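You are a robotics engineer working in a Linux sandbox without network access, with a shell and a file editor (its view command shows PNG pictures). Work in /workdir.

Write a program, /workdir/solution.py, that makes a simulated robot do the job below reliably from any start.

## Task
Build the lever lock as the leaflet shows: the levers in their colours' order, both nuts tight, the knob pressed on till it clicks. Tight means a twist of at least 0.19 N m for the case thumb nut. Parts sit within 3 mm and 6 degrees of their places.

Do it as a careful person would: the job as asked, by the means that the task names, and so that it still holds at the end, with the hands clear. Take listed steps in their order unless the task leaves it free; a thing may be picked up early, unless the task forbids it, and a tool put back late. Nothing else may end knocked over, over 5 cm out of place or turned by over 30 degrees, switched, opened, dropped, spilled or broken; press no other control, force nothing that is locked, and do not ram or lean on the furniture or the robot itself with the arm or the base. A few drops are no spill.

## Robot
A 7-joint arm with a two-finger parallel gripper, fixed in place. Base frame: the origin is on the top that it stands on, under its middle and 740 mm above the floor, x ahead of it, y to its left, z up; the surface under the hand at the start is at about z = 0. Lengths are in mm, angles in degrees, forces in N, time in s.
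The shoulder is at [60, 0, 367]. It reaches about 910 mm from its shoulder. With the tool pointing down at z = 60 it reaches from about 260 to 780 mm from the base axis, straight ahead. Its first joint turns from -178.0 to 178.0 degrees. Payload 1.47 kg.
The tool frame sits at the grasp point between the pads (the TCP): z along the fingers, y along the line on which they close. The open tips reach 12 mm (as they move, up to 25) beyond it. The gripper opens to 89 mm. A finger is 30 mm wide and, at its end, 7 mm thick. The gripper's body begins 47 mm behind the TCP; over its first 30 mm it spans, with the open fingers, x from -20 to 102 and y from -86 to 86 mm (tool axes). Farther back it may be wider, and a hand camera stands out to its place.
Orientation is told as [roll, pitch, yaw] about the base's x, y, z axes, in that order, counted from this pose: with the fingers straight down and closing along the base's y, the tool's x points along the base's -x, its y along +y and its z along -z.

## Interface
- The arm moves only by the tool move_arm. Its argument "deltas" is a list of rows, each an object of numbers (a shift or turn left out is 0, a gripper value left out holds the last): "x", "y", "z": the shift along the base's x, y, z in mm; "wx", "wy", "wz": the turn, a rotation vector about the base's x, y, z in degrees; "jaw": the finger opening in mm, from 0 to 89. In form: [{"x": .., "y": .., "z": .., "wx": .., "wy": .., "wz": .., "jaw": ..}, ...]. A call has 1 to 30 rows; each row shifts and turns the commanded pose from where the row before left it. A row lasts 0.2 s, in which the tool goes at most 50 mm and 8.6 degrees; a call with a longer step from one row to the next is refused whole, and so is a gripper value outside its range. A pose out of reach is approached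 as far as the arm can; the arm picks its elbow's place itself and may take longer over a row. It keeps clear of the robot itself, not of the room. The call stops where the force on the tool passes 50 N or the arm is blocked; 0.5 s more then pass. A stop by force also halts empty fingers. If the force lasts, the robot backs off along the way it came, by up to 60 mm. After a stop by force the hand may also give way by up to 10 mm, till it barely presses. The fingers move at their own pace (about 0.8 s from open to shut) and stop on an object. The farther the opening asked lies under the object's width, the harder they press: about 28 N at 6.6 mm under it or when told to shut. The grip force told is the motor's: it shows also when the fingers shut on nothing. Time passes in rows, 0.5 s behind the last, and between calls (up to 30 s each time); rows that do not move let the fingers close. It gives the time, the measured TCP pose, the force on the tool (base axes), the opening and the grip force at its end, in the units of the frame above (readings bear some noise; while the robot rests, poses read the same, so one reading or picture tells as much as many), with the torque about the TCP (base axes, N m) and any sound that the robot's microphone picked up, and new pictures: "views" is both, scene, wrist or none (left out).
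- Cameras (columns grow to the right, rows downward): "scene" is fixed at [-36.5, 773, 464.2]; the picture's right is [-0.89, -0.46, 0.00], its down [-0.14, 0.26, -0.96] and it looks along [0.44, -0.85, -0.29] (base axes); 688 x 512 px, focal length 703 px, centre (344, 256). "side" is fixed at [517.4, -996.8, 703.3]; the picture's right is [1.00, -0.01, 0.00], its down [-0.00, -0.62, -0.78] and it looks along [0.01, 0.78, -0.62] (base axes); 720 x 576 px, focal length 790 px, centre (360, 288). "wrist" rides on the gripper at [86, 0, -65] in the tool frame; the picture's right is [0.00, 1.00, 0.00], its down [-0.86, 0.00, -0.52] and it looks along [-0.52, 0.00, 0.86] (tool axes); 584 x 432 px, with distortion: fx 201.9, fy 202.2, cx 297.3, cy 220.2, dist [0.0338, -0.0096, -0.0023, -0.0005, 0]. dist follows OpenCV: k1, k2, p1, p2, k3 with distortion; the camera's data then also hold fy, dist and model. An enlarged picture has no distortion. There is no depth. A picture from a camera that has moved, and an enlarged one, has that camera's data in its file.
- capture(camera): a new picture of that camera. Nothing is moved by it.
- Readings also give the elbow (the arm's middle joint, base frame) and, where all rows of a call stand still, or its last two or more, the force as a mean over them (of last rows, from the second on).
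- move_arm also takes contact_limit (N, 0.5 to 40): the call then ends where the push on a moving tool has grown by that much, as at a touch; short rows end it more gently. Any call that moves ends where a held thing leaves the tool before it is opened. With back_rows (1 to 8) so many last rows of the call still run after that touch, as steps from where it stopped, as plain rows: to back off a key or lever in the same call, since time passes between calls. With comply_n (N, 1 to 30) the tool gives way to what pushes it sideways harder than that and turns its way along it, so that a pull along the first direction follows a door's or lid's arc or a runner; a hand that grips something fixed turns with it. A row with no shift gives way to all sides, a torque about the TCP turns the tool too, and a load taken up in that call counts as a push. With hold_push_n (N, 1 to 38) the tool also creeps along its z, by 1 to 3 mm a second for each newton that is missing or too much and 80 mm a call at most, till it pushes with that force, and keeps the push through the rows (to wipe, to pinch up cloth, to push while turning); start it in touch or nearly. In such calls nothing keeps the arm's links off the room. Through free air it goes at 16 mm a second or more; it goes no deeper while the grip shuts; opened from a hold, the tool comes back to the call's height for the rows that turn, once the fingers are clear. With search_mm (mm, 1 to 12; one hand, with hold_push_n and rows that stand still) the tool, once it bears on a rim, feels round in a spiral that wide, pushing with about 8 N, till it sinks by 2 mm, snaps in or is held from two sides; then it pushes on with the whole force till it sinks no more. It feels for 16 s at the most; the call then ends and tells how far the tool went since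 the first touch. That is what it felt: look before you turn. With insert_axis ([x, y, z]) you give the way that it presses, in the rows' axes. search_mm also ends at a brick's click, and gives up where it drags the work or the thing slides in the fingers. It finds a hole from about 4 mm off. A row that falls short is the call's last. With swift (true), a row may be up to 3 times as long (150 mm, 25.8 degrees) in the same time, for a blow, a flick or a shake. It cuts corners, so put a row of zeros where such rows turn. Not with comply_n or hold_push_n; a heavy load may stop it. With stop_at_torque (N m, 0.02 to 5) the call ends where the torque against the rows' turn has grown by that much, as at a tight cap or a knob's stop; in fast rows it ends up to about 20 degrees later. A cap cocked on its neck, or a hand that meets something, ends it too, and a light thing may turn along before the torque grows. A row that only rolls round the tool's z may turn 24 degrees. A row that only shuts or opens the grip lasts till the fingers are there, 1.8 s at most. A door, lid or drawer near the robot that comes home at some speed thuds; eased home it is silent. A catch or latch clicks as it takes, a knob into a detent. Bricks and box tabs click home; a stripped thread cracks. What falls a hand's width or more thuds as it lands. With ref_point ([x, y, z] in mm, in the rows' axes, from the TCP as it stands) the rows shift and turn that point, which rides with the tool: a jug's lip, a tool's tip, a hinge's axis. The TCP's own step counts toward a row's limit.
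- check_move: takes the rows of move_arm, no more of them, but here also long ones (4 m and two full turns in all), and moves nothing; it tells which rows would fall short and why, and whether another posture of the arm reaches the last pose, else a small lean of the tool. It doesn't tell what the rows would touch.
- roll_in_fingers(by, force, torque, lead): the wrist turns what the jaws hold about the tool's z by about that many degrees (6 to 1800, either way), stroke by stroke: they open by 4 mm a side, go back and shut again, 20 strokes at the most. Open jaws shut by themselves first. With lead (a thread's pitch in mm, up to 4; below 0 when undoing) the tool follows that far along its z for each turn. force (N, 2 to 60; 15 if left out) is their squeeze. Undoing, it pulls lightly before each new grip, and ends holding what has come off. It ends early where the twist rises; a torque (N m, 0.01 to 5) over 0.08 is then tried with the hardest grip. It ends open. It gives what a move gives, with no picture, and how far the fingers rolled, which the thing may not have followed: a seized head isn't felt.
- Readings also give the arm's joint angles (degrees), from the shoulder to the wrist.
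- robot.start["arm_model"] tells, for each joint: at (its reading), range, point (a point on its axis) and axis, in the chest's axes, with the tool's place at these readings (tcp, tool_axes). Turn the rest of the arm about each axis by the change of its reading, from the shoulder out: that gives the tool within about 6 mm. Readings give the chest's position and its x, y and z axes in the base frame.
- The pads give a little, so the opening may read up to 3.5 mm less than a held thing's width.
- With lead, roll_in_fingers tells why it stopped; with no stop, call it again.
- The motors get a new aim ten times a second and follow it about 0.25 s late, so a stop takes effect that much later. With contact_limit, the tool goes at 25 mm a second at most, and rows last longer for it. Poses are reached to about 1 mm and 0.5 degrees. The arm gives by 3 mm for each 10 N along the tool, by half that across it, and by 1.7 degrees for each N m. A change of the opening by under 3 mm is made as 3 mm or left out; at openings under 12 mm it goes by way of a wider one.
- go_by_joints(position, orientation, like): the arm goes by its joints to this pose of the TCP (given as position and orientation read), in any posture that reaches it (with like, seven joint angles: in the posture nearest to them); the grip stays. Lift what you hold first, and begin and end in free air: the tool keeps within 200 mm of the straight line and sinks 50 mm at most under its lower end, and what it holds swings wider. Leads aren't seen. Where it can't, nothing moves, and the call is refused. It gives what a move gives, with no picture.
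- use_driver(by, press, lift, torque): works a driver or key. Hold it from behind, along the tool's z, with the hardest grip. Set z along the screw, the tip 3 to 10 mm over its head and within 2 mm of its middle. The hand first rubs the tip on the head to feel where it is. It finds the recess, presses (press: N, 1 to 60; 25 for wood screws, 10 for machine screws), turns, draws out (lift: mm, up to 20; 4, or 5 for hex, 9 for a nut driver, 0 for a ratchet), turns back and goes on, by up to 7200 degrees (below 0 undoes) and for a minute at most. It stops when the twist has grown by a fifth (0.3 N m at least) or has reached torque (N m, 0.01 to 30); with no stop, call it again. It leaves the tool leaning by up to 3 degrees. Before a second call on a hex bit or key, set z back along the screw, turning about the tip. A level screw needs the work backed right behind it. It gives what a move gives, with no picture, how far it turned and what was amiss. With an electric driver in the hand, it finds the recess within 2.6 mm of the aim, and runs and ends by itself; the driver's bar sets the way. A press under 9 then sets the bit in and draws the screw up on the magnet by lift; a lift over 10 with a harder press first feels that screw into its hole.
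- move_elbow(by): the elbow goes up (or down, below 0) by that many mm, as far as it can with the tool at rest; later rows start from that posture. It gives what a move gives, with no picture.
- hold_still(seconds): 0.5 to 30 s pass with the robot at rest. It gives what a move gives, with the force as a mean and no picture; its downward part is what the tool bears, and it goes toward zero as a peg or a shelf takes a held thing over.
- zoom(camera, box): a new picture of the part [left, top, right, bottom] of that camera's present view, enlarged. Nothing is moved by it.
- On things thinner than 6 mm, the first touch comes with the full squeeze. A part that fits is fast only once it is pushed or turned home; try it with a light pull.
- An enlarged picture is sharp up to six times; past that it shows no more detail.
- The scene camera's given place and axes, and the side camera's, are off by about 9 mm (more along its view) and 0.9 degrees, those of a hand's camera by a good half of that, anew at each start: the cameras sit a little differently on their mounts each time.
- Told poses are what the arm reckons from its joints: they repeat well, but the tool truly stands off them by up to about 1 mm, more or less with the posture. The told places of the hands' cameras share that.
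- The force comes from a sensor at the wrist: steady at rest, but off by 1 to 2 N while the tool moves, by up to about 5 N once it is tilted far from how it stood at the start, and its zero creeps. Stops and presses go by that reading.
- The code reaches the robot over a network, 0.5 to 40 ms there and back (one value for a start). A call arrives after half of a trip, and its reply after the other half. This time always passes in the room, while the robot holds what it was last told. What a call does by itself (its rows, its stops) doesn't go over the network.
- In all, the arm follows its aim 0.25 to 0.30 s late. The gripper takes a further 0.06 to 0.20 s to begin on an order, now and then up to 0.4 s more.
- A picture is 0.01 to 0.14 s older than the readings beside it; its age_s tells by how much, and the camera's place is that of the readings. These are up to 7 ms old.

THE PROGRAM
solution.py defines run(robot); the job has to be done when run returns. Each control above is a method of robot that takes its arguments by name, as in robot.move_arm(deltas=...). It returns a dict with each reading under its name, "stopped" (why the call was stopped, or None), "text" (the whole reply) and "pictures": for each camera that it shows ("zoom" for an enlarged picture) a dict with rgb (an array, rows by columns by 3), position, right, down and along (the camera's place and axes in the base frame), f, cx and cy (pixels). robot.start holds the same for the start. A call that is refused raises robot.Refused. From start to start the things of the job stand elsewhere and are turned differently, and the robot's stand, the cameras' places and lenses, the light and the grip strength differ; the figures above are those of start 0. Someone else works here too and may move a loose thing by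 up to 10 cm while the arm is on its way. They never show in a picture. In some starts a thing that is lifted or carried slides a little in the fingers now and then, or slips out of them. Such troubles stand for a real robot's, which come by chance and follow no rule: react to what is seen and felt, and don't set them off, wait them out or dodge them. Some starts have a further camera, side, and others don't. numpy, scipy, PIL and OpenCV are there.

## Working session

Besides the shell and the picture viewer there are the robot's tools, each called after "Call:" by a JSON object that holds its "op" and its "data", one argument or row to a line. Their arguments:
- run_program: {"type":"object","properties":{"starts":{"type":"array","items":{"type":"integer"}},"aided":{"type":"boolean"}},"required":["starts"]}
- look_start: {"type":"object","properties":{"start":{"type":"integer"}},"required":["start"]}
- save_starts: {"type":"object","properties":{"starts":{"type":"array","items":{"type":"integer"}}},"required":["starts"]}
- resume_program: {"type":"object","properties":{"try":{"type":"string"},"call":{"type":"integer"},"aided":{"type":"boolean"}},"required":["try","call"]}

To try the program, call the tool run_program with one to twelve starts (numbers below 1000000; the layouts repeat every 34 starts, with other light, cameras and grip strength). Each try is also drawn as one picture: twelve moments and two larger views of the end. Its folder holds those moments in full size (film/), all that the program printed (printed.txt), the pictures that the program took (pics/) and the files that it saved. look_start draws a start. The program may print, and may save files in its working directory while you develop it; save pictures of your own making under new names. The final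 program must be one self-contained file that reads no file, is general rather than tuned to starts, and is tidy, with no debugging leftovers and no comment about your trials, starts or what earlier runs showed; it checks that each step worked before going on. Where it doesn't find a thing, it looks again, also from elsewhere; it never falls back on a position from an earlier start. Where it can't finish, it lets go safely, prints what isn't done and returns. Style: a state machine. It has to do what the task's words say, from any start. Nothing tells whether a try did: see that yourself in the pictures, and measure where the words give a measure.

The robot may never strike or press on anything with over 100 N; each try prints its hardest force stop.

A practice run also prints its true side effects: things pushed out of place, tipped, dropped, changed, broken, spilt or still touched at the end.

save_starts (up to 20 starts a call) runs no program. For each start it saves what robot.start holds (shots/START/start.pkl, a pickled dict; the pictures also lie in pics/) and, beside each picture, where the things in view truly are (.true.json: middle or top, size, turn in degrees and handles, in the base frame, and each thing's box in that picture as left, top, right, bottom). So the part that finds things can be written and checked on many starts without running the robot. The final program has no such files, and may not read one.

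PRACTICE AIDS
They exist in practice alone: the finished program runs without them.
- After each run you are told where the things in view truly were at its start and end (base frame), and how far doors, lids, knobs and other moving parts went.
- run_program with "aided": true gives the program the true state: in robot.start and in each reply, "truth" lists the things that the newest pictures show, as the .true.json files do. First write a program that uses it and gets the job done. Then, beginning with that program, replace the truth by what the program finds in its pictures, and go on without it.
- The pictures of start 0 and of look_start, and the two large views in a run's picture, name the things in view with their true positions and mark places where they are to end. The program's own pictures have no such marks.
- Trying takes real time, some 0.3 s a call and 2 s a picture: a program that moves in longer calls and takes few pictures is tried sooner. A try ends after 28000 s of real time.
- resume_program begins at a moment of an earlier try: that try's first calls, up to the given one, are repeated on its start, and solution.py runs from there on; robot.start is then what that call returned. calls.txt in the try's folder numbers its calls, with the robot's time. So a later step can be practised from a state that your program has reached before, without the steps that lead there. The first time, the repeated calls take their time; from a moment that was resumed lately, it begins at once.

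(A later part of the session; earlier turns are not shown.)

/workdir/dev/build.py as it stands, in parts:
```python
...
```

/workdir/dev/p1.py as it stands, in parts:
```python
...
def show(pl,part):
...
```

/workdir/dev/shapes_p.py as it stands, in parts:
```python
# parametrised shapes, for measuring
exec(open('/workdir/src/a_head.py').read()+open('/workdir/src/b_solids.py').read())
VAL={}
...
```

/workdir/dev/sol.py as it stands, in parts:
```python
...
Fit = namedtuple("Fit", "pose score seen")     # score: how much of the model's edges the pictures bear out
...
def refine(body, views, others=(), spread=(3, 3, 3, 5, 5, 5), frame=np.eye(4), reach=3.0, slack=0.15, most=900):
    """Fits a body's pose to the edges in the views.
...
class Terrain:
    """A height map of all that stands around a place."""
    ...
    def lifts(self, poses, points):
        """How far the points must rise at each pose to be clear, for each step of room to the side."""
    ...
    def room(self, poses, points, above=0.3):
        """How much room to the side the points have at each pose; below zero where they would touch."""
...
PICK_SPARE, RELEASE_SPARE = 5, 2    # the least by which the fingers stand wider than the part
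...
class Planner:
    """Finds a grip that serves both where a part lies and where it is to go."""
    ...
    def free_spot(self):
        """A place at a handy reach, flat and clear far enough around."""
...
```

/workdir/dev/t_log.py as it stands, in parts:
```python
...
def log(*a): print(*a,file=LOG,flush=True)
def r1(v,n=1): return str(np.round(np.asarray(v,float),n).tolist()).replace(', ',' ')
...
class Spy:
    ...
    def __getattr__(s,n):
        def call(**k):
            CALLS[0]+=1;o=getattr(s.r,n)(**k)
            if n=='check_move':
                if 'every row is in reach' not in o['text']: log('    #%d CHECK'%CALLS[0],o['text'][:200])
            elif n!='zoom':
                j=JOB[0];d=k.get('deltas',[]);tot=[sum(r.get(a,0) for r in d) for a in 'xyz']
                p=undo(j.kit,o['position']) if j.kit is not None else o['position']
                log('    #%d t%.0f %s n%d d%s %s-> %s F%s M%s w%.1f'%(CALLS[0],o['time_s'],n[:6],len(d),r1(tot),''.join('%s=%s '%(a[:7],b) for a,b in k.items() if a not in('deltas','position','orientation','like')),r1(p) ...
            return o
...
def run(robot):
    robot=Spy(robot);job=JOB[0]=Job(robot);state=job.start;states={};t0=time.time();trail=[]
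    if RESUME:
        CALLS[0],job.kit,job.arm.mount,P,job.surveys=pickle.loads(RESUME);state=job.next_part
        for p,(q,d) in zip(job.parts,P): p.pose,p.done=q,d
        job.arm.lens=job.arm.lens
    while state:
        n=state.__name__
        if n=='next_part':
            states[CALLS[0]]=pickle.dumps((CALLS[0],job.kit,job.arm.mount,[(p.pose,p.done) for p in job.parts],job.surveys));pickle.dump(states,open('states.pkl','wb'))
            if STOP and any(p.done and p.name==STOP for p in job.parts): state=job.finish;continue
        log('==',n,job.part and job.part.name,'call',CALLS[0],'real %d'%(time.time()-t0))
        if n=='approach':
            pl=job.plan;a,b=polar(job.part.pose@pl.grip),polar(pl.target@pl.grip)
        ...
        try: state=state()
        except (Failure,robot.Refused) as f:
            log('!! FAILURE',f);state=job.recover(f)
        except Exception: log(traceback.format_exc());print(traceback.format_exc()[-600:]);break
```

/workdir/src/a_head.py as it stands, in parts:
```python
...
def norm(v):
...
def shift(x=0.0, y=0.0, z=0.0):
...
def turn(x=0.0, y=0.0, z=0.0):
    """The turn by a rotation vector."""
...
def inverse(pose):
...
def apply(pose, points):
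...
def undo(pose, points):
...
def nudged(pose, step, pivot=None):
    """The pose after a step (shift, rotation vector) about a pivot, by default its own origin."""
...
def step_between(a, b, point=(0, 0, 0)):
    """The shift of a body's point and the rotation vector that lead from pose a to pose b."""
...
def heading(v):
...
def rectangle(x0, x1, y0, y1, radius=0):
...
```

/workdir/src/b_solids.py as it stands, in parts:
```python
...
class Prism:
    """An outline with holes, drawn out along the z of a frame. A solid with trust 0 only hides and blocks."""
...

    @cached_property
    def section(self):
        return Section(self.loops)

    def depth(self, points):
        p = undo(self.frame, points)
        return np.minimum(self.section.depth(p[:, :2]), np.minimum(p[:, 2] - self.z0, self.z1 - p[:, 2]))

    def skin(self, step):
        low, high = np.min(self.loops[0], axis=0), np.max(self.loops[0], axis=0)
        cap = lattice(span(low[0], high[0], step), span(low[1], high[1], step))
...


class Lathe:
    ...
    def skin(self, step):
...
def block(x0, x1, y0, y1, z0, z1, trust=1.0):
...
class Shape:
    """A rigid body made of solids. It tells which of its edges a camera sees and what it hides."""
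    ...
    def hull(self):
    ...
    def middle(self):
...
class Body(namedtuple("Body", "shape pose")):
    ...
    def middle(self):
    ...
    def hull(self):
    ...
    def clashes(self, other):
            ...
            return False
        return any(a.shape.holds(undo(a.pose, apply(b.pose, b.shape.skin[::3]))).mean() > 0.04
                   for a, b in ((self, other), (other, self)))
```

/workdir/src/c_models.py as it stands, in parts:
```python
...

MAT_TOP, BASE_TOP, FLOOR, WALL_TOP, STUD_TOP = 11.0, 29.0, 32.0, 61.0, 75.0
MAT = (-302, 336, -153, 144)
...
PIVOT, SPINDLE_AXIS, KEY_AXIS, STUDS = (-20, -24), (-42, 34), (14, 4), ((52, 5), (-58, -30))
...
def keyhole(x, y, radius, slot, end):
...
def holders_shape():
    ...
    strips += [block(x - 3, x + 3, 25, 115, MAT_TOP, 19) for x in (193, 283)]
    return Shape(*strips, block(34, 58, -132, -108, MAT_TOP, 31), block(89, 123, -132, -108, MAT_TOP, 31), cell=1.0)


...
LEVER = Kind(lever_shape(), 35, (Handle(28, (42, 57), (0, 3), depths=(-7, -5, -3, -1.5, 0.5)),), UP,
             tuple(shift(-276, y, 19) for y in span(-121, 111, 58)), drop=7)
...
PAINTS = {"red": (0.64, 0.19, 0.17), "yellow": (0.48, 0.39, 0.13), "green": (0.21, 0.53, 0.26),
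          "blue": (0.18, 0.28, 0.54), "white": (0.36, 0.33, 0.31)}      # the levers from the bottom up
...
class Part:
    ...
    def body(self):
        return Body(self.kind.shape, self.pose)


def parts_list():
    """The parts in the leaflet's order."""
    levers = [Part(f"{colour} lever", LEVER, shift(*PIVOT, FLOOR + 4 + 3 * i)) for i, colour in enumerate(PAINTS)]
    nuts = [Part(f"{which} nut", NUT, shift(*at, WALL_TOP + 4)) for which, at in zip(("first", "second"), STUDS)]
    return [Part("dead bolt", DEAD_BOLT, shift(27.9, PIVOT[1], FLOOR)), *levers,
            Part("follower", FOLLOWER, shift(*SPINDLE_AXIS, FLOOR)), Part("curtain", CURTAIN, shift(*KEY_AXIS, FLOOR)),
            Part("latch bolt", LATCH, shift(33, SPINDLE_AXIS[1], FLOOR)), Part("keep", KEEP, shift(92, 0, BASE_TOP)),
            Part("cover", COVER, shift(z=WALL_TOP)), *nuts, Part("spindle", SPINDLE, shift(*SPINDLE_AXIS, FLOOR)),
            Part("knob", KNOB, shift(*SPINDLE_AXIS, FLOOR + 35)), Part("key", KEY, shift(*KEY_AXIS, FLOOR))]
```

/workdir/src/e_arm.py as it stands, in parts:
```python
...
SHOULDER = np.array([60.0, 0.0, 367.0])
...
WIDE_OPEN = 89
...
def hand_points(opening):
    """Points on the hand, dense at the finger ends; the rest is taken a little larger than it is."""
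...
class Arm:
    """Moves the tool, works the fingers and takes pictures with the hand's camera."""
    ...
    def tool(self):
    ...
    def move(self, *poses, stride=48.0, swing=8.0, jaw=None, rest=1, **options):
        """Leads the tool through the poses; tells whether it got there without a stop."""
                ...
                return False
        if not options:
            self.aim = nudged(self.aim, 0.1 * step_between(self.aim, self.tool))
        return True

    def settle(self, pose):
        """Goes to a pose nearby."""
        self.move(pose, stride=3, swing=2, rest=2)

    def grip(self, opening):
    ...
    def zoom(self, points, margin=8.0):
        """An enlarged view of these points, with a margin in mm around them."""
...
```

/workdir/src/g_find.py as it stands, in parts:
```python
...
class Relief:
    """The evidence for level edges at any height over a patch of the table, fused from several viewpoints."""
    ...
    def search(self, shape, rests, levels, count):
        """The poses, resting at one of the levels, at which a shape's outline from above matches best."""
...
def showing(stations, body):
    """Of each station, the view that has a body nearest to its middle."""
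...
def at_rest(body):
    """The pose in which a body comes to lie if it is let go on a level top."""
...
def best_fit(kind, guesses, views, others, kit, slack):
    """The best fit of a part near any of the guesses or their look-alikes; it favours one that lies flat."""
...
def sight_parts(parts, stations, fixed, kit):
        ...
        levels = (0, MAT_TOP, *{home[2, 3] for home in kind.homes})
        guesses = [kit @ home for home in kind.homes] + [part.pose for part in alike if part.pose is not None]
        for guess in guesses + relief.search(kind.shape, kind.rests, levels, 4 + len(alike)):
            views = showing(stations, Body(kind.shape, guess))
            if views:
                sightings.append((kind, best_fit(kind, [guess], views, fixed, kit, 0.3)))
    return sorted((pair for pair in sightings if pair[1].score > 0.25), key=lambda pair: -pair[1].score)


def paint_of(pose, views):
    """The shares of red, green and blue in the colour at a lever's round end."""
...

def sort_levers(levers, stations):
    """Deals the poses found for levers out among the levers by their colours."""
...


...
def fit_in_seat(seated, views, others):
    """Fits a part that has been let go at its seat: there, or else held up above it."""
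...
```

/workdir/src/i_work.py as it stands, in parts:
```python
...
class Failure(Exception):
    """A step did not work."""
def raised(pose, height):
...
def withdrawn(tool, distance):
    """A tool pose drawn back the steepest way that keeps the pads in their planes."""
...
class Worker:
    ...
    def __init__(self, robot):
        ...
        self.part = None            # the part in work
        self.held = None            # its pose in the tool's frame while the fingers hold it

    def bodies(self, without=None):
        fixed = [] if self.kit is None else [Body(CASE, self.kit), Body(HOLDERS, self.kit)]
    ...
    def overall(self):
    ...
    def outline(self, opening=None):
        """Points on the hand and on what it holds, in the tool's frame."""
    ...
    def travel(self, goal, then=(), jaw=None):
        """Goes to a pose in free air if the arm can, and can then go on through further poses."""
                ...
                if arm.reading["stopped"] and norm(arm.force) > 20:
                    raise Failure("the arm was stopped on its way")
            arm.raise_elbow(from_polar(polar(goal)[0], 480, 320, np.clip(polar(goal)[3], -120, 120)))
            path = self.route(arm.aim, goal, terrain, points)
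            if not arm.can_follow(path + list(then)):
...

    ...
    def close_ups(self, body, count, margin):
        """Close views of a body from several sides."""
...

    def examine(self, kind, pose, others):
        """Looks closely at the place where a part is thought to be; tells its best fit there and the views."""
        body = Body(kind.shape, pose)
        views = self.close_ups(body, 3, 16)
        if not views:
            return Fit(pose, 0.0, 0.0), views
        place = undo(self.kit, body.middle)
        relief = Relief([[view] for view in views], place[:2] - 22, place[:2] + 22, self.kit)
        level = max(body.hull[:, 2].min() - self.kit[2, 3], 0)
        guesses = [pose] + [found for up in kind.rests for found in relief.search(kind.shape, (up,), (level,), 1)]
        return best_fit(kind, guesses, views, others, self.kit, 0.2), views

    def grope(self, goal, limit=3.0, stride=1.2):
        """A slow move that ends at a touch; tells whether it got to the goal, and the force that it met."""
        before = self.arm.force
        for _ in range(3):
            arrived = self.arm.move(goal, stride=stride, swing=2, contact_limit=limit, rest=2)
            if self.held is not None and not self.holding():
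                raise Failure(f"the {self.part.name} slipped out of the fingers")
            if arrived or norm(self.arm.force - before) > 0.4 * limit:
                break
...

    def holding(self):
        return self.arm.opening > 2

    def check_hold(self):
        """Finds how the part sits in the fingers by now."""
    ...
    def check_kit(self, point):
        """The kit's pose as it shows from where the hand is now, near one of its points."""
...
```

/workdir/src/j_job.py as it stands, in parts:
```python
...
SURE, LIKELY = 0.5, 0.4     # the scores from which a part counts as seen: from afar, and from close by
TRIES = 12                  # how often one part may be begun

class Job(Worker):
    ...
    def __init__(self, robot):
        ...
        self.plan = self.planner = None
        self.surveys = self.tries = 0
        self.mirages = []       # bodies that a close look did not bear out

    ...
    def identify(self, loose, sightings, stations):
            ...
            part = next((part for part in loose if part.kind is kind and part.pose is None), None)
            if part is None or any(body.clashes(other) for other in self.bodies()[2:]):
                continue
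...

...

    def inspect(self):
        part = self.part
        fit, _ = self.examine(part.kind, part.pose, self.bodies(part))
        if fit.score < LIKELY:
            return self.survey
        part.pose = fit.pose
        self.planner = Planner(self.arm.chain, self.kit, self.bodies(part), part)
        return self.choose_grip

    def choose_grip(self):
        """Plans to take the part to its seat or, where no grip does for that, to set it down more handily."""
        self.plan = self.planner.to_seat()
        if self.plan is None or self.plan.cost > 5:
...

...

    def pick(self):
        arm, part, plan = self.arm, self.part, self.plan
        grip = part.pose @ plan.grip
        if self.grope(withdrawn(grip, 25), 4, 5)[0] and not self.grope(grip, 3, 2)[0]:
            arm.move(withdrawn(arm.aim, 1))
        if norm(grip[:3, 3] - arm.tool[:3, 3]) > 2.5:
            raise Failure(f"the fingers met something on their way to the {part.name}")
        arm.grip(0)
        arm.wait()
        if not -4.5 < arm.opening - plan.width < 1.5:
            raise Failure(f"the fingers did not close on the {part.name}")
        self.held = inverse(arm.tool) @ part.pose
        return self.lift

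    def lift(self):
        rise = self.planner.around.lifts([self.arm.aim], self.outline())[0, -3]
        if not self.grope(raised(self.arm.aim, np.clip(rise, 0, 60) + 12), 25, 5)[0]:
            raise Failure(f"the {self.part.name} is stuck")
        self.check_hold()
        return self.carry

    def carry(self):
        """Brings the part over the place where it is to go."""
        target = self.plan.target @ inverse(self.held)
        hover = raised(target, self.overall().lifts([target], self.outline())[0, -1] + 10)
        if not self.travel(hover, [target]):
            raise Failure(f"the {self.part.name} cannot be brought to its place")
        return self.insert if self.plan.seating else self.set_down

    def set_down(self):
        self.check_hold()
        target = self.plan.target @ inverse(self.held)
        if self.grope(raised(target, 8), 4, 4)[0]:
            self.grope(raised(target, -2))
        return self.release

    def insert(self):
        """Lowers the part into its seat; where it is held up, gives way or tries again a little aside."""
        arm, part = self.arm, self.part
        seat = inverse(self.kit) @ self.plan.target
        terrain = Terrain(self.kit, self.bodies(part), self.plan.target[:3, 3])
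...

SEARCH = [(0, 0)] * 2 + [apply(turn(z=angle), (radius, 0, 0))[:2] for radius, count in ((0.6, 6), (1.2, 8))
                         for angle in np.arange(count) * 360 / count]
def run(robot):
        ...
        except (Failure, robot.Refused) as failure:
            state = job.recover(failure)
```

```bash
cd /workdir; python3 - <<'EOF'
p='/workdir/src/c_models.py';s=open(p).read()
s=s.replace('''    return Shape(*strips, block(34, 58, -132, -108, MAT_TOP, 31), block(89, 123, -132, -108, MAT_TOP, 31), cell=1.0)''','''    blocks = [Prism(rectangle(34, 58, -132, -108), MAT_TOP, 31, [rectangle(41.4, 50.6, -124.6, -115.4)]),
              Prism(rectangle(89, 123, -132, -108), MAT_TOP, 31, [keyhole(111, -120, 4.3, 2.3, 96)])]
    return Shape(*strips, *blocks, cell=1.0)''');open(p,'w').write(s)
p='/workdir/src/j_job.py';s=open(p).read()
s=s.replace("for other in self.bodies()[2:]):","for other in self.bodies()):");open(p,'w').write(s)
p='/workdir/src/g_find.py';s=open(p).read()
s=s.replace('''            if views:
                sightings.append((kind, best_fit(kind, [guess], views, fixed, kit, 0.3)))
''','''            if views:
                fit = best_fit(kind, [guess], views, fixed, kit, 0.3)
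                at_home = any(norm(step_between(kit @ home, fit.pose)) < 3 for home in kind.homes)
                sightings.append((kind, fit._replace(score=fit.score + 0.1 * at_home)))
''');open(p,'w').write(s)
EOF
python3 dev/build.py "STOP=cover" t_log.py
```

```text
1815 lines
```

Call:
{"op": "run_program", "data": {
  "starts": [0],
  "aided": true
}}

```text
start 0: the program ran to its end; ended at 446 s after 325 calls; force stops 0; side effects: none; picture: runs/011_start0/film.png
truly, at the start (base frame, mm): dead bolt middle [387.0, -129.0, 31.0], turned 45.0 degrees; red lock lever middle [411.0, 39.0, 21.0], turned -45.0 degrees; yellow lock lever middle [329.0, -43.0, 21.0], turned -45.0 degrees; green lock lever middle [452.0, 80.0, 21.0], turned -45.0 degrees; blue lock lever middle [288.0, -84.0, 21.0], turned -45.0 degrees; white lock lever middle [370.0, -2.0, 21.0], turned -45.0 degrees; key curtain middle [653.0, -369.0, 23.0], turned -96.0 degrees; latch follower middle [696.0, -504.0, 25.0], turned 43.0 degrees; latch bolt middle [665.0, -94.0, 20.0], turned -44.0 degrees; bolt keep middle [583.0, -490.0, 16.0], turned 28.0 degrees; clear lock cover middle [769.0, -295.0, 27.0], turned -45.0 degrees; knob spindle middle [499.0, -293.0, 41.0], turned -45.0 degrees; bit key middle [544.0, -339.0, 53.0], turned -45.0 degrees; case thumb nut middle [462.0, -383.0, 7.0], turned 88.0 degrees; case thumb nut middle [384.0, -304.0, 7.0], turned 144.0 degrees; door knob middle [747.0, -436.0, 33.0], turned 126.0 degrees
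truly, at the end (base frame, mm): dead bolt middle [554.0, -213.0, 46.0], turned -45.0 degrees; red lock lever middle [538.0, -196.0, 39.0], turned -45.0 degrees; yellow lock lever middle [538.0, -196.0, 41.0], turned -45.0 degrees; green lock lever middle [500.0, 5.0, 13.0], turned -46.0 degrees; blue lock lever middle [288.0, -84.0, 21.0], turned -45.0 degrees; white lock lever middle [538.0, -197.0, 45.0], turned -44.0 degrees; key curtain middle [653.0, -369.0, 23.0], turned -96.0 degrees; latch follower middle [696.0, -504.0, 25.0], turned 43.0 degrees; latch bolt middle [665.0, -94.0, 20.0], turned -44.0 degrees; bolt keep middle [583.0, -490.0, 16.0], turned 28.0 degrees; clear lock cover middle [769.0, -295.0, 27.0], turned -45.0 degrees; knob spindle middle [499.0, -293.0, 41.0], turned -45.0 degrees; bit key middle [544.0, -339.0, 53.0], turned -45.0 degrees; case thumb nut middle [462.0, -383.0, 7.0], turned 88.0 degrees; case thumb nut middle [384.0, -304.0, 7.0], turned 144.0 degrees; door knob middle [747.0, -436.0, 33.0], turned 126.0 degrees
the arm was stopped on its way
Not done: blue lever, white lever, follower, curtain, latch bolt, keep, cover, first nut, second nut, spindle, knob, key
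```

```bash
cd /workdir; cat > dev/L <<'EOF'
#!/bin/bash
# L RUN : fits, plans and failures ; L RUN a b : everything between two calls
f=$(ls -d /workdir/runs/$1*|head -1)/log.txt
if [ -z "$2" ]; then grep -E '^  (F[0-9]|plan|kit)|^!!|== (survey|finish)|Trace|Error' $f | sed 's/best_fit //; s/fit_in_//; s/score //; s/moved //' | cut -c1-150
else awk -v a=$2 -v b=$3 '/^    #/{n=substr($1,2)+0} /^==/{n=$(NF-2)} n>=a&&n<=b' $f | sed 's/move_a //; s/contact=/c=/;s/^ *//' | cut -c1-${4:-170}; fi
EOF
chmod +x dev/L; dev/L 011
```

```text
== survey None call 37 real 30
  F0 dead bolt 0.65 seen 1205 [0.1 -0.1 -0.2 -0.1 -0.0 -0.0] at [-149.1 -81.8 31.0] tilt 0.1
  plan seat cost 3.0 w26/37 tip [65.1 0.0 1.7] pick r382 roll -57 lean 0,0  end r598 roll 19 lean 0,0 tilt 0
  F1 hand dead bolt 0.61 seen 194 [-0.2 0.1 -0.3 0.1 -0.0 0.1] at [-148.9 -82.6 42.9] tilt 0.3
  F2 hand dead bolt 0.59 seen 196 [0.1 -0.7 -0.2 0.0 -0.0 -0.3] at [27.6 -23.5 83.5] tilt 0.3
  F3 hand dead bolt 0.63 seen 194 [-0.0 0.1 -0.1 -0.1 0.0 -0.0] at [27.3 -24.0 76.9] tilt 0.6
  kit [-0.39 0.1 0.57] 
  F4 seat dead bolt 0.66 seen 249 [-1.4 0.3 0.3 -0.0 0.7 0.1] at [26.5 -23.7 45.3] tilt 0.7
  F5 red lever 0.59 seen 773 [0.2 -0.3 0.3 0.0 0.0 -0.1] at [-251.1 53.4 20.9] tilt 0.1
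  plan seat cost 3.2 w28/34 tip [48.0 0.0 -2.3] pick r370 roll 48 lean 7,6  end r541 roll 21 lean 3,9 tilt 0
  F6 hand red lever 0.65 seen 183 [-0.3 0.1 -0.2 -0.2 -0.0 -0.2] at [-251.5 53.4 40.6] tilt 0.2
  F7 hand red lever 0.65 seen 180 [0.6 -0.0 1.3 0.0 3.0 0.1] at [5.3 -24.3 90.0] tilt 2.8
  F8 hand red lever 0.66 seen 180 [-0.0 -0.1 0.0 -0.0 0.0 -0.0] at [4.9 -24.3 64.0] tilt 0.2
  kit [-0.05 -0.11 0.57] 
  F9 seat red lever 0.52 seen 199 [-0.7 -0.4 0.6 -0.1 0.2 -0.8] at [4.3 -24.4 38.1] tilt 0.2
  F10 yellow lever 0.62 seen 795 [0.3 -0.0 -0.0 -0.0 -0.0 0.1] at [-251.0 -62.7 20.9] tilt 0.0
  plan seat cost 2.9 w28/36 tip [51.0 0.0 -3.0] pick r294 roll 32 lean 0,0  end r540 roll 21 lean 0,0 tilt 0
  F11 hand yellow lever 0.65 seen 202 [-0.8 -1.7 0.2 -0.0 0.0 -0.5] at [-252.5 -61.9 35.2] tilt 0.1
  F12 hand yellow lever 0.65 seen 198 [0.0 -0.2 -0.2 0.2 -0.2 0.0] at [5.0 -22.6 89.6] tilt 0.1
  F13 hand yellow lever 0.64 seen 198 [0.1 0.2 -0.0 0.1 0.0 -0.0] at [5.2 -22.6 65.0] tilt 0.2
  kit [-0.2 -0.08 0.53] 
  F14 seat yellow lever 0.60 seen 215 [0.7 0.2 2.5 0.1 -0.7 -0.3] at [5.7 -23.8 43.0] tilt 0.7
  F15 yellow lever 0.55 seen 691 [-0.8 0.1 -1.2 -0.5 0.8 0.1] at [5.0 -23.7 41.8] tilt 0.4
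  plan seat cost 3.9 w28/33 tip [51.0 0.0 -3.0] pick r540 roll 21 lean 0,0  end r540 roll 21 lean 0,0 tilt 0
  F16 hand yellow lever 0.61 seen 204 [-0.3 -0.0 -0.2 0.8 0.1 -0.3] at [4.0 -23.1 74.5] tilt 0.7
  F17 hand yellow lever 0.62 seen 198 [-0.1 -0.2 -0.2 0.3 -0.0 -0.3] at [4.9 -23.3 89.9] tilt 0.6
  F18 hand yellow lever 0.62 seen 198 [0.1 -0.0 0.0 0.1 0.0 0.1] at [5.0 -23.1 64.7] tilt 0.0
  kit [-0.16 0.21 0.58] 
  F19 seat yellow lever 0.59 seen 216 [-0.8 0.3 0.7 0.0 0.3 -0.1] at [4.2 -23.7 41.2] tilt 0.3
  F20 green lever 0.64 seen 761 [0.3 0.1 0.0 -0.1 0.0 0.1] at [-251.0 -4.5 20.9] tilt 0.1
  plan seat cost 3.5 w28/34 tip [48.0 0.0 -2.3] pick r330 roll 41 lean 6,7  end r541 roll 21 lean 3,9 tilt 0
  F21 hand green lever 0.65 seen 185 [-0.9 -2.0 0.5 0.4 -0.3 0.2] at [-251.9 -2.8 41.2] tilt 0.4
  F22 hand green lever 0.64 seen 184 [-0.0 -0.2 -0.3 0.1 -0.1 -0.1] at [4.4 -22.7 92.0] tilt 0.2
  F23 hand green lever 0.65 seen 184 [0.3 0.1 0.0 0.1 0.0 -0.0] at [4.9 -22.4 63.8] tilt 0.3
  kit [-0.23 -0.0 0.72] 
  F24 hand green lever 0.65 seen 183 [-0.2 0.1 -0.3 -0.0 -0.0 -0.1] at [4.6 -23.2 64.9] tilt 0.2
  kit [-0.22 0.04 0.54] 
  F25 seat green lever 0.54 seen 206 [-0.6 -0.0 0.7 0.0 0.3 0.7] at [4.4 -24.0 44.2] tilt 0.3
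  F26 blue lever 0.07 seen 704 [3.1 -1.7 -3.4 4.0 -12.6 -177.7] at [-248.2 -6.2 17.5] tilt 8.5
== survey blue lever call 268 real 403
  F27 blue lever 0.61 seen 741 [0.4 -0.4 0.2 0.0 0.0 -0.1] at [-250.8 111.4 20.8] tilt 0.1
  plan seat cost 3.1 w28/34 tip [51.0 0.0 -3.0] pick r415 roll 53 lean 0,0  end r540 roll 21 lean 0,0 tilt 0
  F28 hand blue lever 0.61 seen 206 [-0.3 -0.7 -0.1 0.1 0.2 0.0] at [-251.7 111.5 38.9] tilt 0.2
!! FAILURE the arm was stopped on its way
== finish blue lever call 324 real 469
```

```bash
cd /workdir; grep '==' runs/011_start0/log.txt | head -26 | awk '{print $2,$(NF-2),$NF}' | tr '\n' ';'; echo; dev/L 011 84 108; dev/L 011 316 330; tail -3 runs/011_start0/calls.txt | cut -c1-300
```

```text
start 0 0;find_case 1 1;calibrate 13 9;survey 37 30;next_part 73 60;inspect 73 60;choose_grip 83 80;approach 83 81;pick 89 89;lift 93 95;carry 95 97;insert 97 102;release 106 119;verify 110 123;next_part 111 124;inspect 111 124;choose_grip 121 136;approach 121 136;pick 124 139;lift 128 146;carry 130 149;insert 132 155;release 139 169;verify 143 173;next_part 144 174;inspect 144 174;
#84 CHECK would fall short: row 15, 16 (row 15: the arm is stretched; short by 27.0 mm and 9.0 degrees; another posture of the arm reaches the last pose)
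#85 t97 n15 d[145.1 -50.0 189.7] -> [-40.6 -13.3 299.9] F[0.0 0.0 0.3] M[0.01 0.0 0.01] w88.8  joints allow a turn about the tool's z of:[260.0, -130.0]
#86 t101 go_by_ n0 d[0.0 0.0 0.0] -> [-66.7 35.5 320.7] F[0.1 0.1 0.4] M[0.0 0.01 0.02] w88.8 
#88 t104 n12 d[-95.1 21.4 -238.1] -> [-150.0 -16.4 81.8] F[0.0 -0.1 0.1] M[0.04 0.01 0.01] w36.8  joints allow a turn about the tool's z of:[280.0, -160.0]
== pick dead bolt call 89 real 89
#90 t106 n5 d[0.2 -0.7 -13.2] c=4 -> [-148.8 -16.9 68.5] F[0.1 -0.1 0.2] M[0.03 0.02 0.01] w36.8  joints allow a turn about the tool's z of:[280.0, -170.0]
#91 t109 n15 d[-0.0 0.0 -25.0] c=3 -> [-148.9 -16.7 44.5] F[-0.1 -0.1 0.3] M[0.02 -0.02 0.0] w36.8  joints allow a turn about the tool's z of:[280.0, -170.0]
#92 t110 n1 d[0.0 0.0 0.0] -> [-148.9 -16.9 44.5] F[0.1 -0.3 0.3] M[0.06 -0.05 0.01] w25.9  joints allow a turn about the tool's z of:[280.0, -170.0]
#93 t111 hold_s n0 d[0.0 0.0 0.0] seconds=0.5 -> [-148.9 -16.9 44.5] F[0.3 -0.2 0.3] M[0.04 -0.06 0.03] w25.9 
== lift dead bolt call 93 real 95
#94 t113 n5 d[0.0 0.0 12.6] c=25 -> [-149.1 -17.1 56.3] F[0.0 0.0 -2.1] M[0.08 -0.06 0.01] w25.9  joints allow a turn about the tool's z of:[280.0, -170.0]
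F1 fit_in_hand dead bolt score 0.61 seen 194 moved [-0.2 0.1 -0.3 0.1 -0.0 0.1] at [-148.9 -82.6 42.9] tilt 0.3
== carry dead bolt call 95 real 97
#97 t117 n18 d[166.5 -175.7 40.6] -> [92.8 -23.4 97.0] F[0.0 -0.1 -2.1] M[-0.03 -0.06 0.02] w25.9  joints allow a turn about the tool's z of:[190.0, -220.0]
== insert dead bolt call 97 real 102
F2 fit_in_hand dead bolt score 0.59 seen 196 moved [0.1 -0.7 -0.2 0.0 -0.0 -0.3] at [27.6 -23.5 83.5] tilt 0.3
#99 t118 n3 d[0.0 0.0 0.0] c=15 -> [92.8 -23.4 97.1] F[0.0 -0.1 -2.1] M[-0.03 -0.05 0.01] w25.9  joints allow a turn about the tool's z of:[190.0, -220.0]
#100 t120 n4 d[-0.7 -0.6 -7.6] c=4 -> [92.6 -24.5 89.9] F[-0.2 -0.1 -1.9] M[-0.05 -0.09 0.02] w25.9  joints allow a turn about the tool's z of:[190.0, -220.0]
F3 fit_in_hand dead bolt score 0.63 seen 194 moved [-0.0 0.1 -0.1 -0.1 0.0 -0.0] at [27.3 -24.0 76.9] tilt 0.6
kit moved [-0.39 0.1 0.57] 
#103 t121 n3 d[-0.2 0.3 0.4] -> [92.7 -24.5 89.9] F[-0.2 -0.1 -1.9] M[-0.04 -0.08 0.01] w25.9  joints allow a turn about the tool's z of:[190.0, -220.0]
#104 t127 n30 d[0.0 0.0 -32.5] c=2.5 -> [92.8 -24.5 59.6] F[-0.1 -0.1 -1.8] M[-0.03 -0.05 0.02] w25.9 stopped in row 28: the force on the tool changed by as much as was a
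#105 t128 n4 d[-0.0 -0.0 -1.7] c=2.5 -> [92.6 -23.9 59.5] F[0.0 0.0 -2.1] M[-0.06 -0.05 0.01] w25.9 stopped in row 3: the force on the tool changed by as much as was aske
#106 t130 n4 d[-0.3 -0.5 -1.6] c=2.5 -> [93.6 -23.9 59.1] F[-0.1 -0.1 -2.0] M[-0.04 -0.06 0.01] w25.9 stopped in row 3: the force on the tool changed by as much as was as
== release dead bolt call 106 real 119
#107 t130 n1 d[0.0 0.0 0.0] -> [93.7 -23.9 59.2] F[0.0 -0.1 0.1] M[0.02 0.02 0.01] w37.6  joints allow a turn about the tool's z of:[190.0, -220.0]
#108 t132 hold_s n0 d[0.0 0.0 0.0] seconds=0.5 -> [93.6 -23.9 59.1] F[0.1 0.0 0.0] M[0.01 0.01 0.01] w37.6 
== pick blue lever call 316 real 455
#317 t435 n6 d[-0.1 -0.1 -16.2] c=4 -> [-224.9 111.4 64.8] F[0.1 0.0 0.1] M[0.02 0.04 0.02] w34.4  joints allow a turn about the tool's z of:[170.0, -280.0]
#318 t438 n15 d[0.0 0.0 -25.0] c=3 -> [-224.9 111.8 40.4] F[-0.1 -0.1 0.2] M[0.05 0.0 0.0] w34.4  joints allow a turn about the tool's z of:[170.0, -280.0]
#319 t440 n1 d[0.0 0.0 0.0] -> [-224.9 111.8 40.4] F[-0.1 0.0 0.4] M[0.01 0.0 0.0] w28.1  joints allow a turn about the tool's z of:[170.0, -280.0]
#320 t440 hold_s n0 d[0.0 0.0 0.0] seconds=0.5 -> [-224.9 111.8 40.4] F[0.0 -0.1 0.5] M[0.01 0.01 0.0] w28.1 
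== lift blue lever call 320 real 463
#321 t442 n6 d[0.0 0.0 17.6] c=25 -> [-225.5 111.4 58.0] F[0.2 0.0 -0.3] M[0.03 0.03 0.0] w28.1  joints allow a turn about the tool's z of:[170.0, -280.0]
F28 fit_in_hand blue lever score 0.61 seen 206 moved [-0.3 -0.7 -0.1 0.1 0.2 0.0] at [-251.7 111.5 38.9] tilt 0.2
== carry blue lever call 322 real 466
#324 t444 n17 d[85.6 -276.6 50.9] -> [-89.4 65.8 94.9] F[0.2 0.0 0.1] M[0.03 0.04 0.0] w0.0 stopped in row 8: the held thing left the tool; the commanded pose is now the 
!! FAILURE the arm was stopped on its way
== finish blue lever call 324 real 469
#325 t446 n4 d[0.0 0.0 100.0] -> [-89.7 65.8 195.4] F[0.1 0.1 0.0] M[0.02 0.03 0.01] w0.0  joints allow a turn about the tool's z of:[140.0, -220.0]
323 442.4 s check_move
324 444.5 s move_arm
325 445.8 s move_arm
```

```bash
cd /workdir/dev; python3 show.py 011 3 4 5:0 8 14 27:0
```

```text
(no output)
```

View /workdir/dev/s.png

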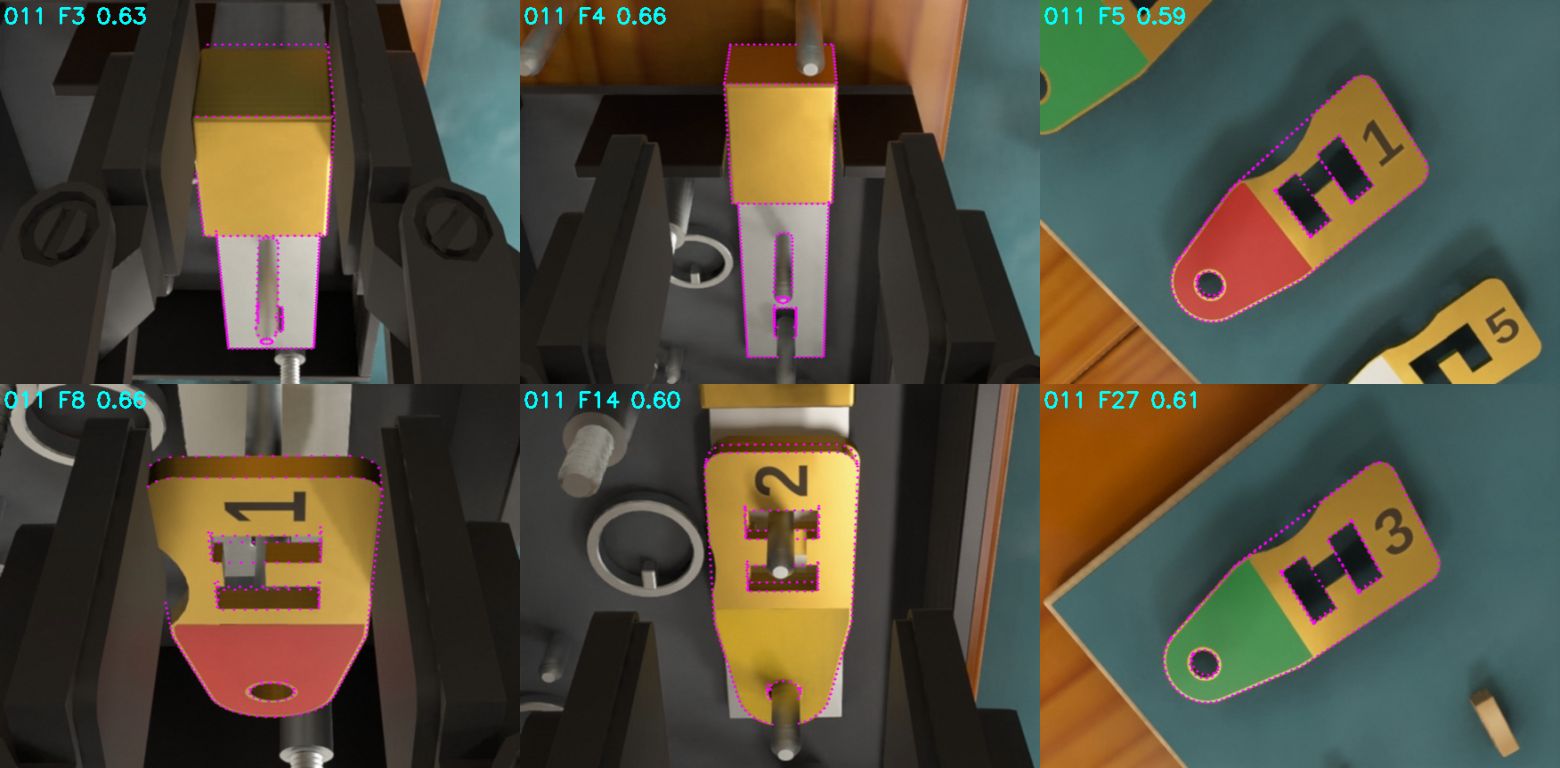

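```bash
cd /workdir; python3 - <<'EOF'
import re
def sub(p,*pairs):
    p='/workdir/'+p;s=open(p).read()
    for a,b in zip(pairs[::2],pairs[1::2]):
        assert s.count(a)==1,(p,a,s.count(a));s=s.replace(a,b)
    open(p,'w').write(s)
open('/workdir/dev/ed.py','w').write('''def sub(p,*pairs):
    p='/workdir/'+p;s=open(p).read()
    for a,b in zip(pairs[::2],pairs[1::2]):
        assert s.count(a)==1,(p,a,s.count(a));s=s.replace(a,b)
    open(p,'w').write(s)
def cut(p,a,b,new):
    "replaces from a up to (not including) b"
    p='/workdir/'+p;s=open(p).read();assert s.count(a)==1,(p,a,s.count(a));i=s.index(a);j=s.index(b,i+1) if b else len(s)
    open(p,'w').write(s[:i]+new+s[j:])
''')
import sys;sys.path.insert(0,'dev');from ed import *
sub('src/c_models.py','11.0, 29.0, 32.0, 61.0, 75.0','11.0, 29.0, 33.0, 61.0, 75.0','shift(27.9, PIVOT[1], FLOOR)','shift(28, PIVOT[1], FLOOR)')
sub('src/b_solids.py','''    @cached_property
    def balance(self):
        """The centre of mass."""
        return self.middle - self.half + (np.argwhere(self.core).mean(0) + 0.5) * self.cell
''','''    @cached_property
    def marrow(self):
        """Points spread evenly through the body."""
        cells = np.argwhere(self.core)
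        return self.middle - self.half + (np.random.default_rng(0).choice(cells, 4000) + 0.5) * self.cell

    @cached_property
    def balance(self):
        return self.marrow.mean(0)
''','apply(b.pose, b.shape.skin[::3]))).mean() > 0.04','apply(b.pose, b.shape.marrow[:800]))).mean() > 0.03')
sub('src/g_find.py','''        guesses = [kit @ home for home in kind.homes] + [part.pose for part in alike if part.pose is not None]
''','''        for home in kind.homes:
            body = Body(kind.shape, kit @ home)
            fit = refine(body, showing(stations, body), fixed, (1, 1, 0.3, 0.2, 0.2, 3), reach=2, slack=0.3, most=450)
            sightings.append((kind, fit._replace(score=1.25 * fit.score)))
        guesses = [part.pose for part in alike if part.pose is not None]
''','''                fit = best_fit(kind, [guess], views, fixed, kit, 0.3)
                at_home = any(norm(step_between(kit @ home, fit.pose)) < 3 for home in kind.homes)
                sightings.append((kind, fit._replace(score=fit.score + 0.1 * at_home)))
''','''                sightings.append((kind, best_fit(kind, [guess], views, fixed, kit, 0.3)))
''','''def sort_levers(''','''def colour_of(pose, views):
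    paint = paint_of(pose, views)
    return min(PAINTS, key=lambda name: norm(paint - PAINTS[name]))


def sort_levers(''')
sub('src/e_arm.py','''        if not options:
            self.aim = nudged(self.aim, 0.1 * step_between(self.aim, self.tool))
''','''        miss = step_between(self.aim, self.tool)
        if rest and "hold_push_n" not in options:
            self.aim = nudged(self.aim, miss * np.clip(norm(miss[:3]) - 0.3, 0.15, 0.7))
''','''        """Goes to a pose nearby."""
        self.move(pose, stride=3, swing=2, rest=2)
''','''        """Goes to a pose nearby, as exactly as the motors' steps allow."""
        for _ in range(3):
            self.move(pose, stride=3, swing=2)
            if norm((pose - self.tool)[:2, 3]) < 0.35:
                return
''')
cut('src/i_work.py','    def examine(','    def holding(','''    def examine(self, kind, pose, others):
        """Looks closely at the place where a part is thought to be; tells its best fit there and the views."""
        body = Body(kind.shape, pose)
        views = self.close_ups(body, 2, 16)
        if not views:
            return Fit(pose, 0.0, 0.0), views
        place = undo(self.kit, body.middle)
        relief = Relief([[view] for view in views], place[:2] - 22, place[:2] + 22, self.kit)
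        level = max(body.hull[:, 2].min() - self.kit[2, 3], 0)
        guesses = [pose] + [found for up in kind.rests for found in relief.search(kind.shape, (up,), (level,), 1)]
        return best_fit(kind, guesses, views, others, self.kit, 0.2), views

    def grope(self, goal, limit=3.0, stride=1.5):
        """A slow move that ends at a touch; tells whether it got to the goal."""
        arrived = self.arm.move(goal, stride=stride, swing=2, contact_limit=limit)
        if self.held is not None and not self.holding():
            raise Failure(f"the {self.part.name} slipped out of the fingers")
        return arrived

''')
sub('src/i_work.py','''            raise Failure("the arm was stopped on its way")
        return True
''','''            raise Failure("the arm was stopped on its way")
        return True
''','return self.arm.opening > 2','return self.arm.opening > self.held_width - 4.5','''        self.held = None            # its pose in the tool's frame while the fingers hold it
''','''        self.held = None            # its pose in the tool's frame while the fingers hold it
        self.held_width = 0.0
''')
cut('src/j_job.py','    def inspect(','    def choose_grip','''    def inspect(self):
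        part = self.part
        fit, views = self.examine(part.kind, part.pose, self.bodies(part))
        if fit.score < LIKELY or (part.kind is LEVER and colour_of(fit.pose, views) not in part.name):
            return self.survey
        part.pose = fit.pose
        if part.sits(self.kit):
            return self.seated
        self.planner = Planner(self.arm.chain, self.kit, self.bodies(part), part)
        return self.choose_grip

''')
cut('src/j_job.py','    def pick(','SEARCH =','''    def pick(self):
        arm, part, plan = self.arm, self.part, self.plan
        grip = part.pose @ plan.grip
        if self.grope(withdrawn(grip, 25), 4, 5) and not self.grope(grip, 3, 2.5):
            arm.move(withdrawn(arm.aim, 0.7))
        if norm(grip[:3, 3] - arm.tool[:3, 3]) > 2.5:
            raise Failure(f"the fingers met something on their way to the {part.name}")
        arm.grip(0)
        if not -4 < arm.opening - plan.width < 1.5:
            raise Failure(f"the fingers did not close on the {part.name}")
        self.held, self.held_width = inverse(arm.tool) @ part.pose, plan.width
        return self.lift

    def lift(self):
        rise = self.planner.around.lifts([self.arm.aim], self.outline())[0, -3]
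        if not self.grope(raised(self.arm.aim, np.clip(rise, 0, 60) + 12), 25, 5):
            raise Failure(f"the {self.part.name} is stuck")
        self.check_hold()
        return self.carry

    def carry(self):
        """Brings the part over the place where it is to go."""
        target = self.plan.target @ inverse(self.held)
        hover = raised(target, self.overall().lifts([target], self.outline())[0, -1] + 10)
        if not self.travel(hover, [target]):
            raise Failure(f"the {self.part.name} cannot be brought to its place")
        return self.insert if self.plan.seating else self.set_down

    def set_down(self):
        self.check_hold()
        target = self.plan.target @ inverse(self.held)
        if self.grope(raised(target, 8), 4, 5):
            self.grope(raised(target, -2))
        return self.release

    def insert(self):
        """Lowers the part into its seat; where it is held up, tries again a little aside."""
        arm, part, target = self.arm, self.part, self.plan.target
        terrain = Terrain(self.kit, self.bodies(part), target[:3, 3])
        hand = hand_points(round(self.plan.width + RELEASE_SPARE))
        self.check_hold()
        for aside in SEARCH:
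            goal = target @ inverse(self.held)
            entry = max(terrain.lifts([goal], self.outline())[0, -4], 0) + 2.5
            if arm.aim[2, 3] < goal[2, 3] + entry:
                self.grope(raised(arm.aim, goal[2, 3] + entry - arm.aim[2, 3]), 15, 4)
            self.grope(raised(goal, entry), 4, 5)
            self.check_hold()
            goal = target @ inverse(self.held)
            fall = np.clip(terrain.lifts([goal], hand)[0, 2] + 0.8, -1, part.kind.drop)
            goal = self.check_kit(target[:3, 3]) @ shift(*aside) @ inverse(self.kit) @ goal
            arm.settle(raised(goal, entry))
            self.grope(raised(goal, fall), 2.5)
            if arm.tool[2, 3] - goal[2, 3] < max(fall, 0) + 1.8:
                return self.release
        raise Failure(f"the {part.name} does not go into its seat")

    def release(self):
        arm, part = self.arm, self.part
        part.pose, self.held = arm.tool @ self.held, None
        self.let_go(self.plan.width)
        if self.plan.seating:
            return self.verify
        part.pose = at_rest(part.body)
        return self.next_part

    def let_go(self, width):
        """Opens the fingers as far as there is room and draws them back."""
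        arm = self.arm
        terrain = Terrain(self.kit, self.bodies(self.part), arm.tool[:3, 3])
        openings = [min(round(width + spare), WIDE_OPEN) for spare in (12, 8, 6, 4, RELEASE_SPARE)]
        roomy = [opening for opening in openings if terrain.room([arm.tool], hand_points(opening), -1.5)[0] >= 1]
        arm.grip(max((roomy + openings[-1:])[0], 12))
        self.grope(withdrawn(arm.aim, 25), 8, 5)
        arm.move(raised(arm.aim, 25), rest=2)

    def verify(self):
        """Looks whether the part sits in its seat."""
        part = self.part
        seated = Body(part.kind.shape, self.plan.target)
        fit = fit_in_seat(seated, [self.arm.zoom(seated.hull, 10)], self.bodies(part))
        part.pose = fit.pose
        return self.seated if fit.score > LIKELY and part.sits(self.kit) else self.next_part

    def seated(self):
        self.part.done = True
        return self.next_part

    def recover(self):
        """Frees the hand after a step that failed."""
        arm, part = self.arm, self.part
        if self.kit is None:
            return self.start
        if self.held is not None and self.holding():
            return self.park
        dropped, self.held = self.held is not None, None
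        if dropped:
            part.pose = None
        elif part is not None:
            self.let_go(arm.opening if self.plan is None else self.plan.width)
        return self.next_part

    def park(self):
        """Takes a part that will not go where it should to a free spot, to grip it anew."""
        arm = self.arm
        self.grope(raised(arm.aim, max(self.overall().lifts([arm.aim], self.outline())[0, -1], 0)), 25, 5)
        body, spot = Body(self.part.kind.shape, arm.tool @ self.held), self.planner.free_spot()
        swing = turn(z=heading(spot - SHOULDER) - heading(body.middle - SHOULDER))
        foot = np.r_[body.middle[:2], body.hull[:, 2].min()]
        self.plan = self.plan._replace(target=shift(*spot) @ swing @ shift(*-foot) @ body.pose, seating=False)
        return self.carry

    def finish(self):
        self.arm.move(raised(self.arm.aim, 100))
        missing = [part.name for part in self.parts if not part.done]
        print("Not done: " + ", ".join(missing) if missing else "The lock is built.")

    def after(self, failure):
        """The state that follows on a failure."""
        print(f"Trouble: {failure}")
        self.failures += 1
        return self.recover if self.failures < FAILURES else self.finish


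''')
sub('src/j_job.py','state = job.recover(failure)','state = job.after(failure)','self.surveys = self.tries = 0','self.surveys = self.tries = self.failures = 0','TRIES = 12                  # how often one part may be begun','TRIES = 8                   # how often one part may be begun\nFAILURES = 8                # how many steps may fail in all')
sub('src/c_models.py','''        return Body(self.kind.shape, self.pose)
''','''        return Body(self.kind.shape, self.pose)

    def sits(self, kit):
        """Whether it is in its seat."""
        for twin in self.kind.twins:
            step = step_between(kit @ self.seat @ twin, self.pose, self.kind.shape.middle)
            spin = 16 if len(self.kind.twins) == 12 else 4.5
            if norm(step[:2]) < 1.6 and abs(step[2]) < 1.2 and norm(step[3:5]) < 3 and abs(step[5]) < spin:
                return True
        return False
''')
sub('dev/t_log.py',"log('!! FAILURE',f);state=job.recover(f)","log('!! FAILURE',f);state=job.after(f)",
 "o['stopped'] or '',*['%s:%s'%(a,b) for a,b in o.items() if a not in s.start and a not in('stopped','text','pictures','truth') and 'mean' not in a])","(o['stopped'] or '').replace('the force on the tool changed by as much as was asked','TOUCH'),*['%s:%s'%(a,b) for a,b in o.items() if a not in s.start and a not in('stopped','text','pictures','truth') and 'mean' not in a and 'joints allow' not in a])\n                if o['stopped'] and not os.path.exists('stop.txt'): open('stop.txt','w').write(o['text'])",
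 "FITS=[]\n","""FITS=[]
_mv=Arm.move
def mv(s,*p,**k):
    o=_mv(s,*p,**k);j=JOB[0]
    if o and j.kit is not None: log('      miss',r1((s.tool-p[-1])[:3,3]@j.kit[:3,:3]))
    return o
Arm.move=mv
""")
EOF
python3 dev/build.py "STOP=cover" t_log.py
```

```text
1860 lines
```

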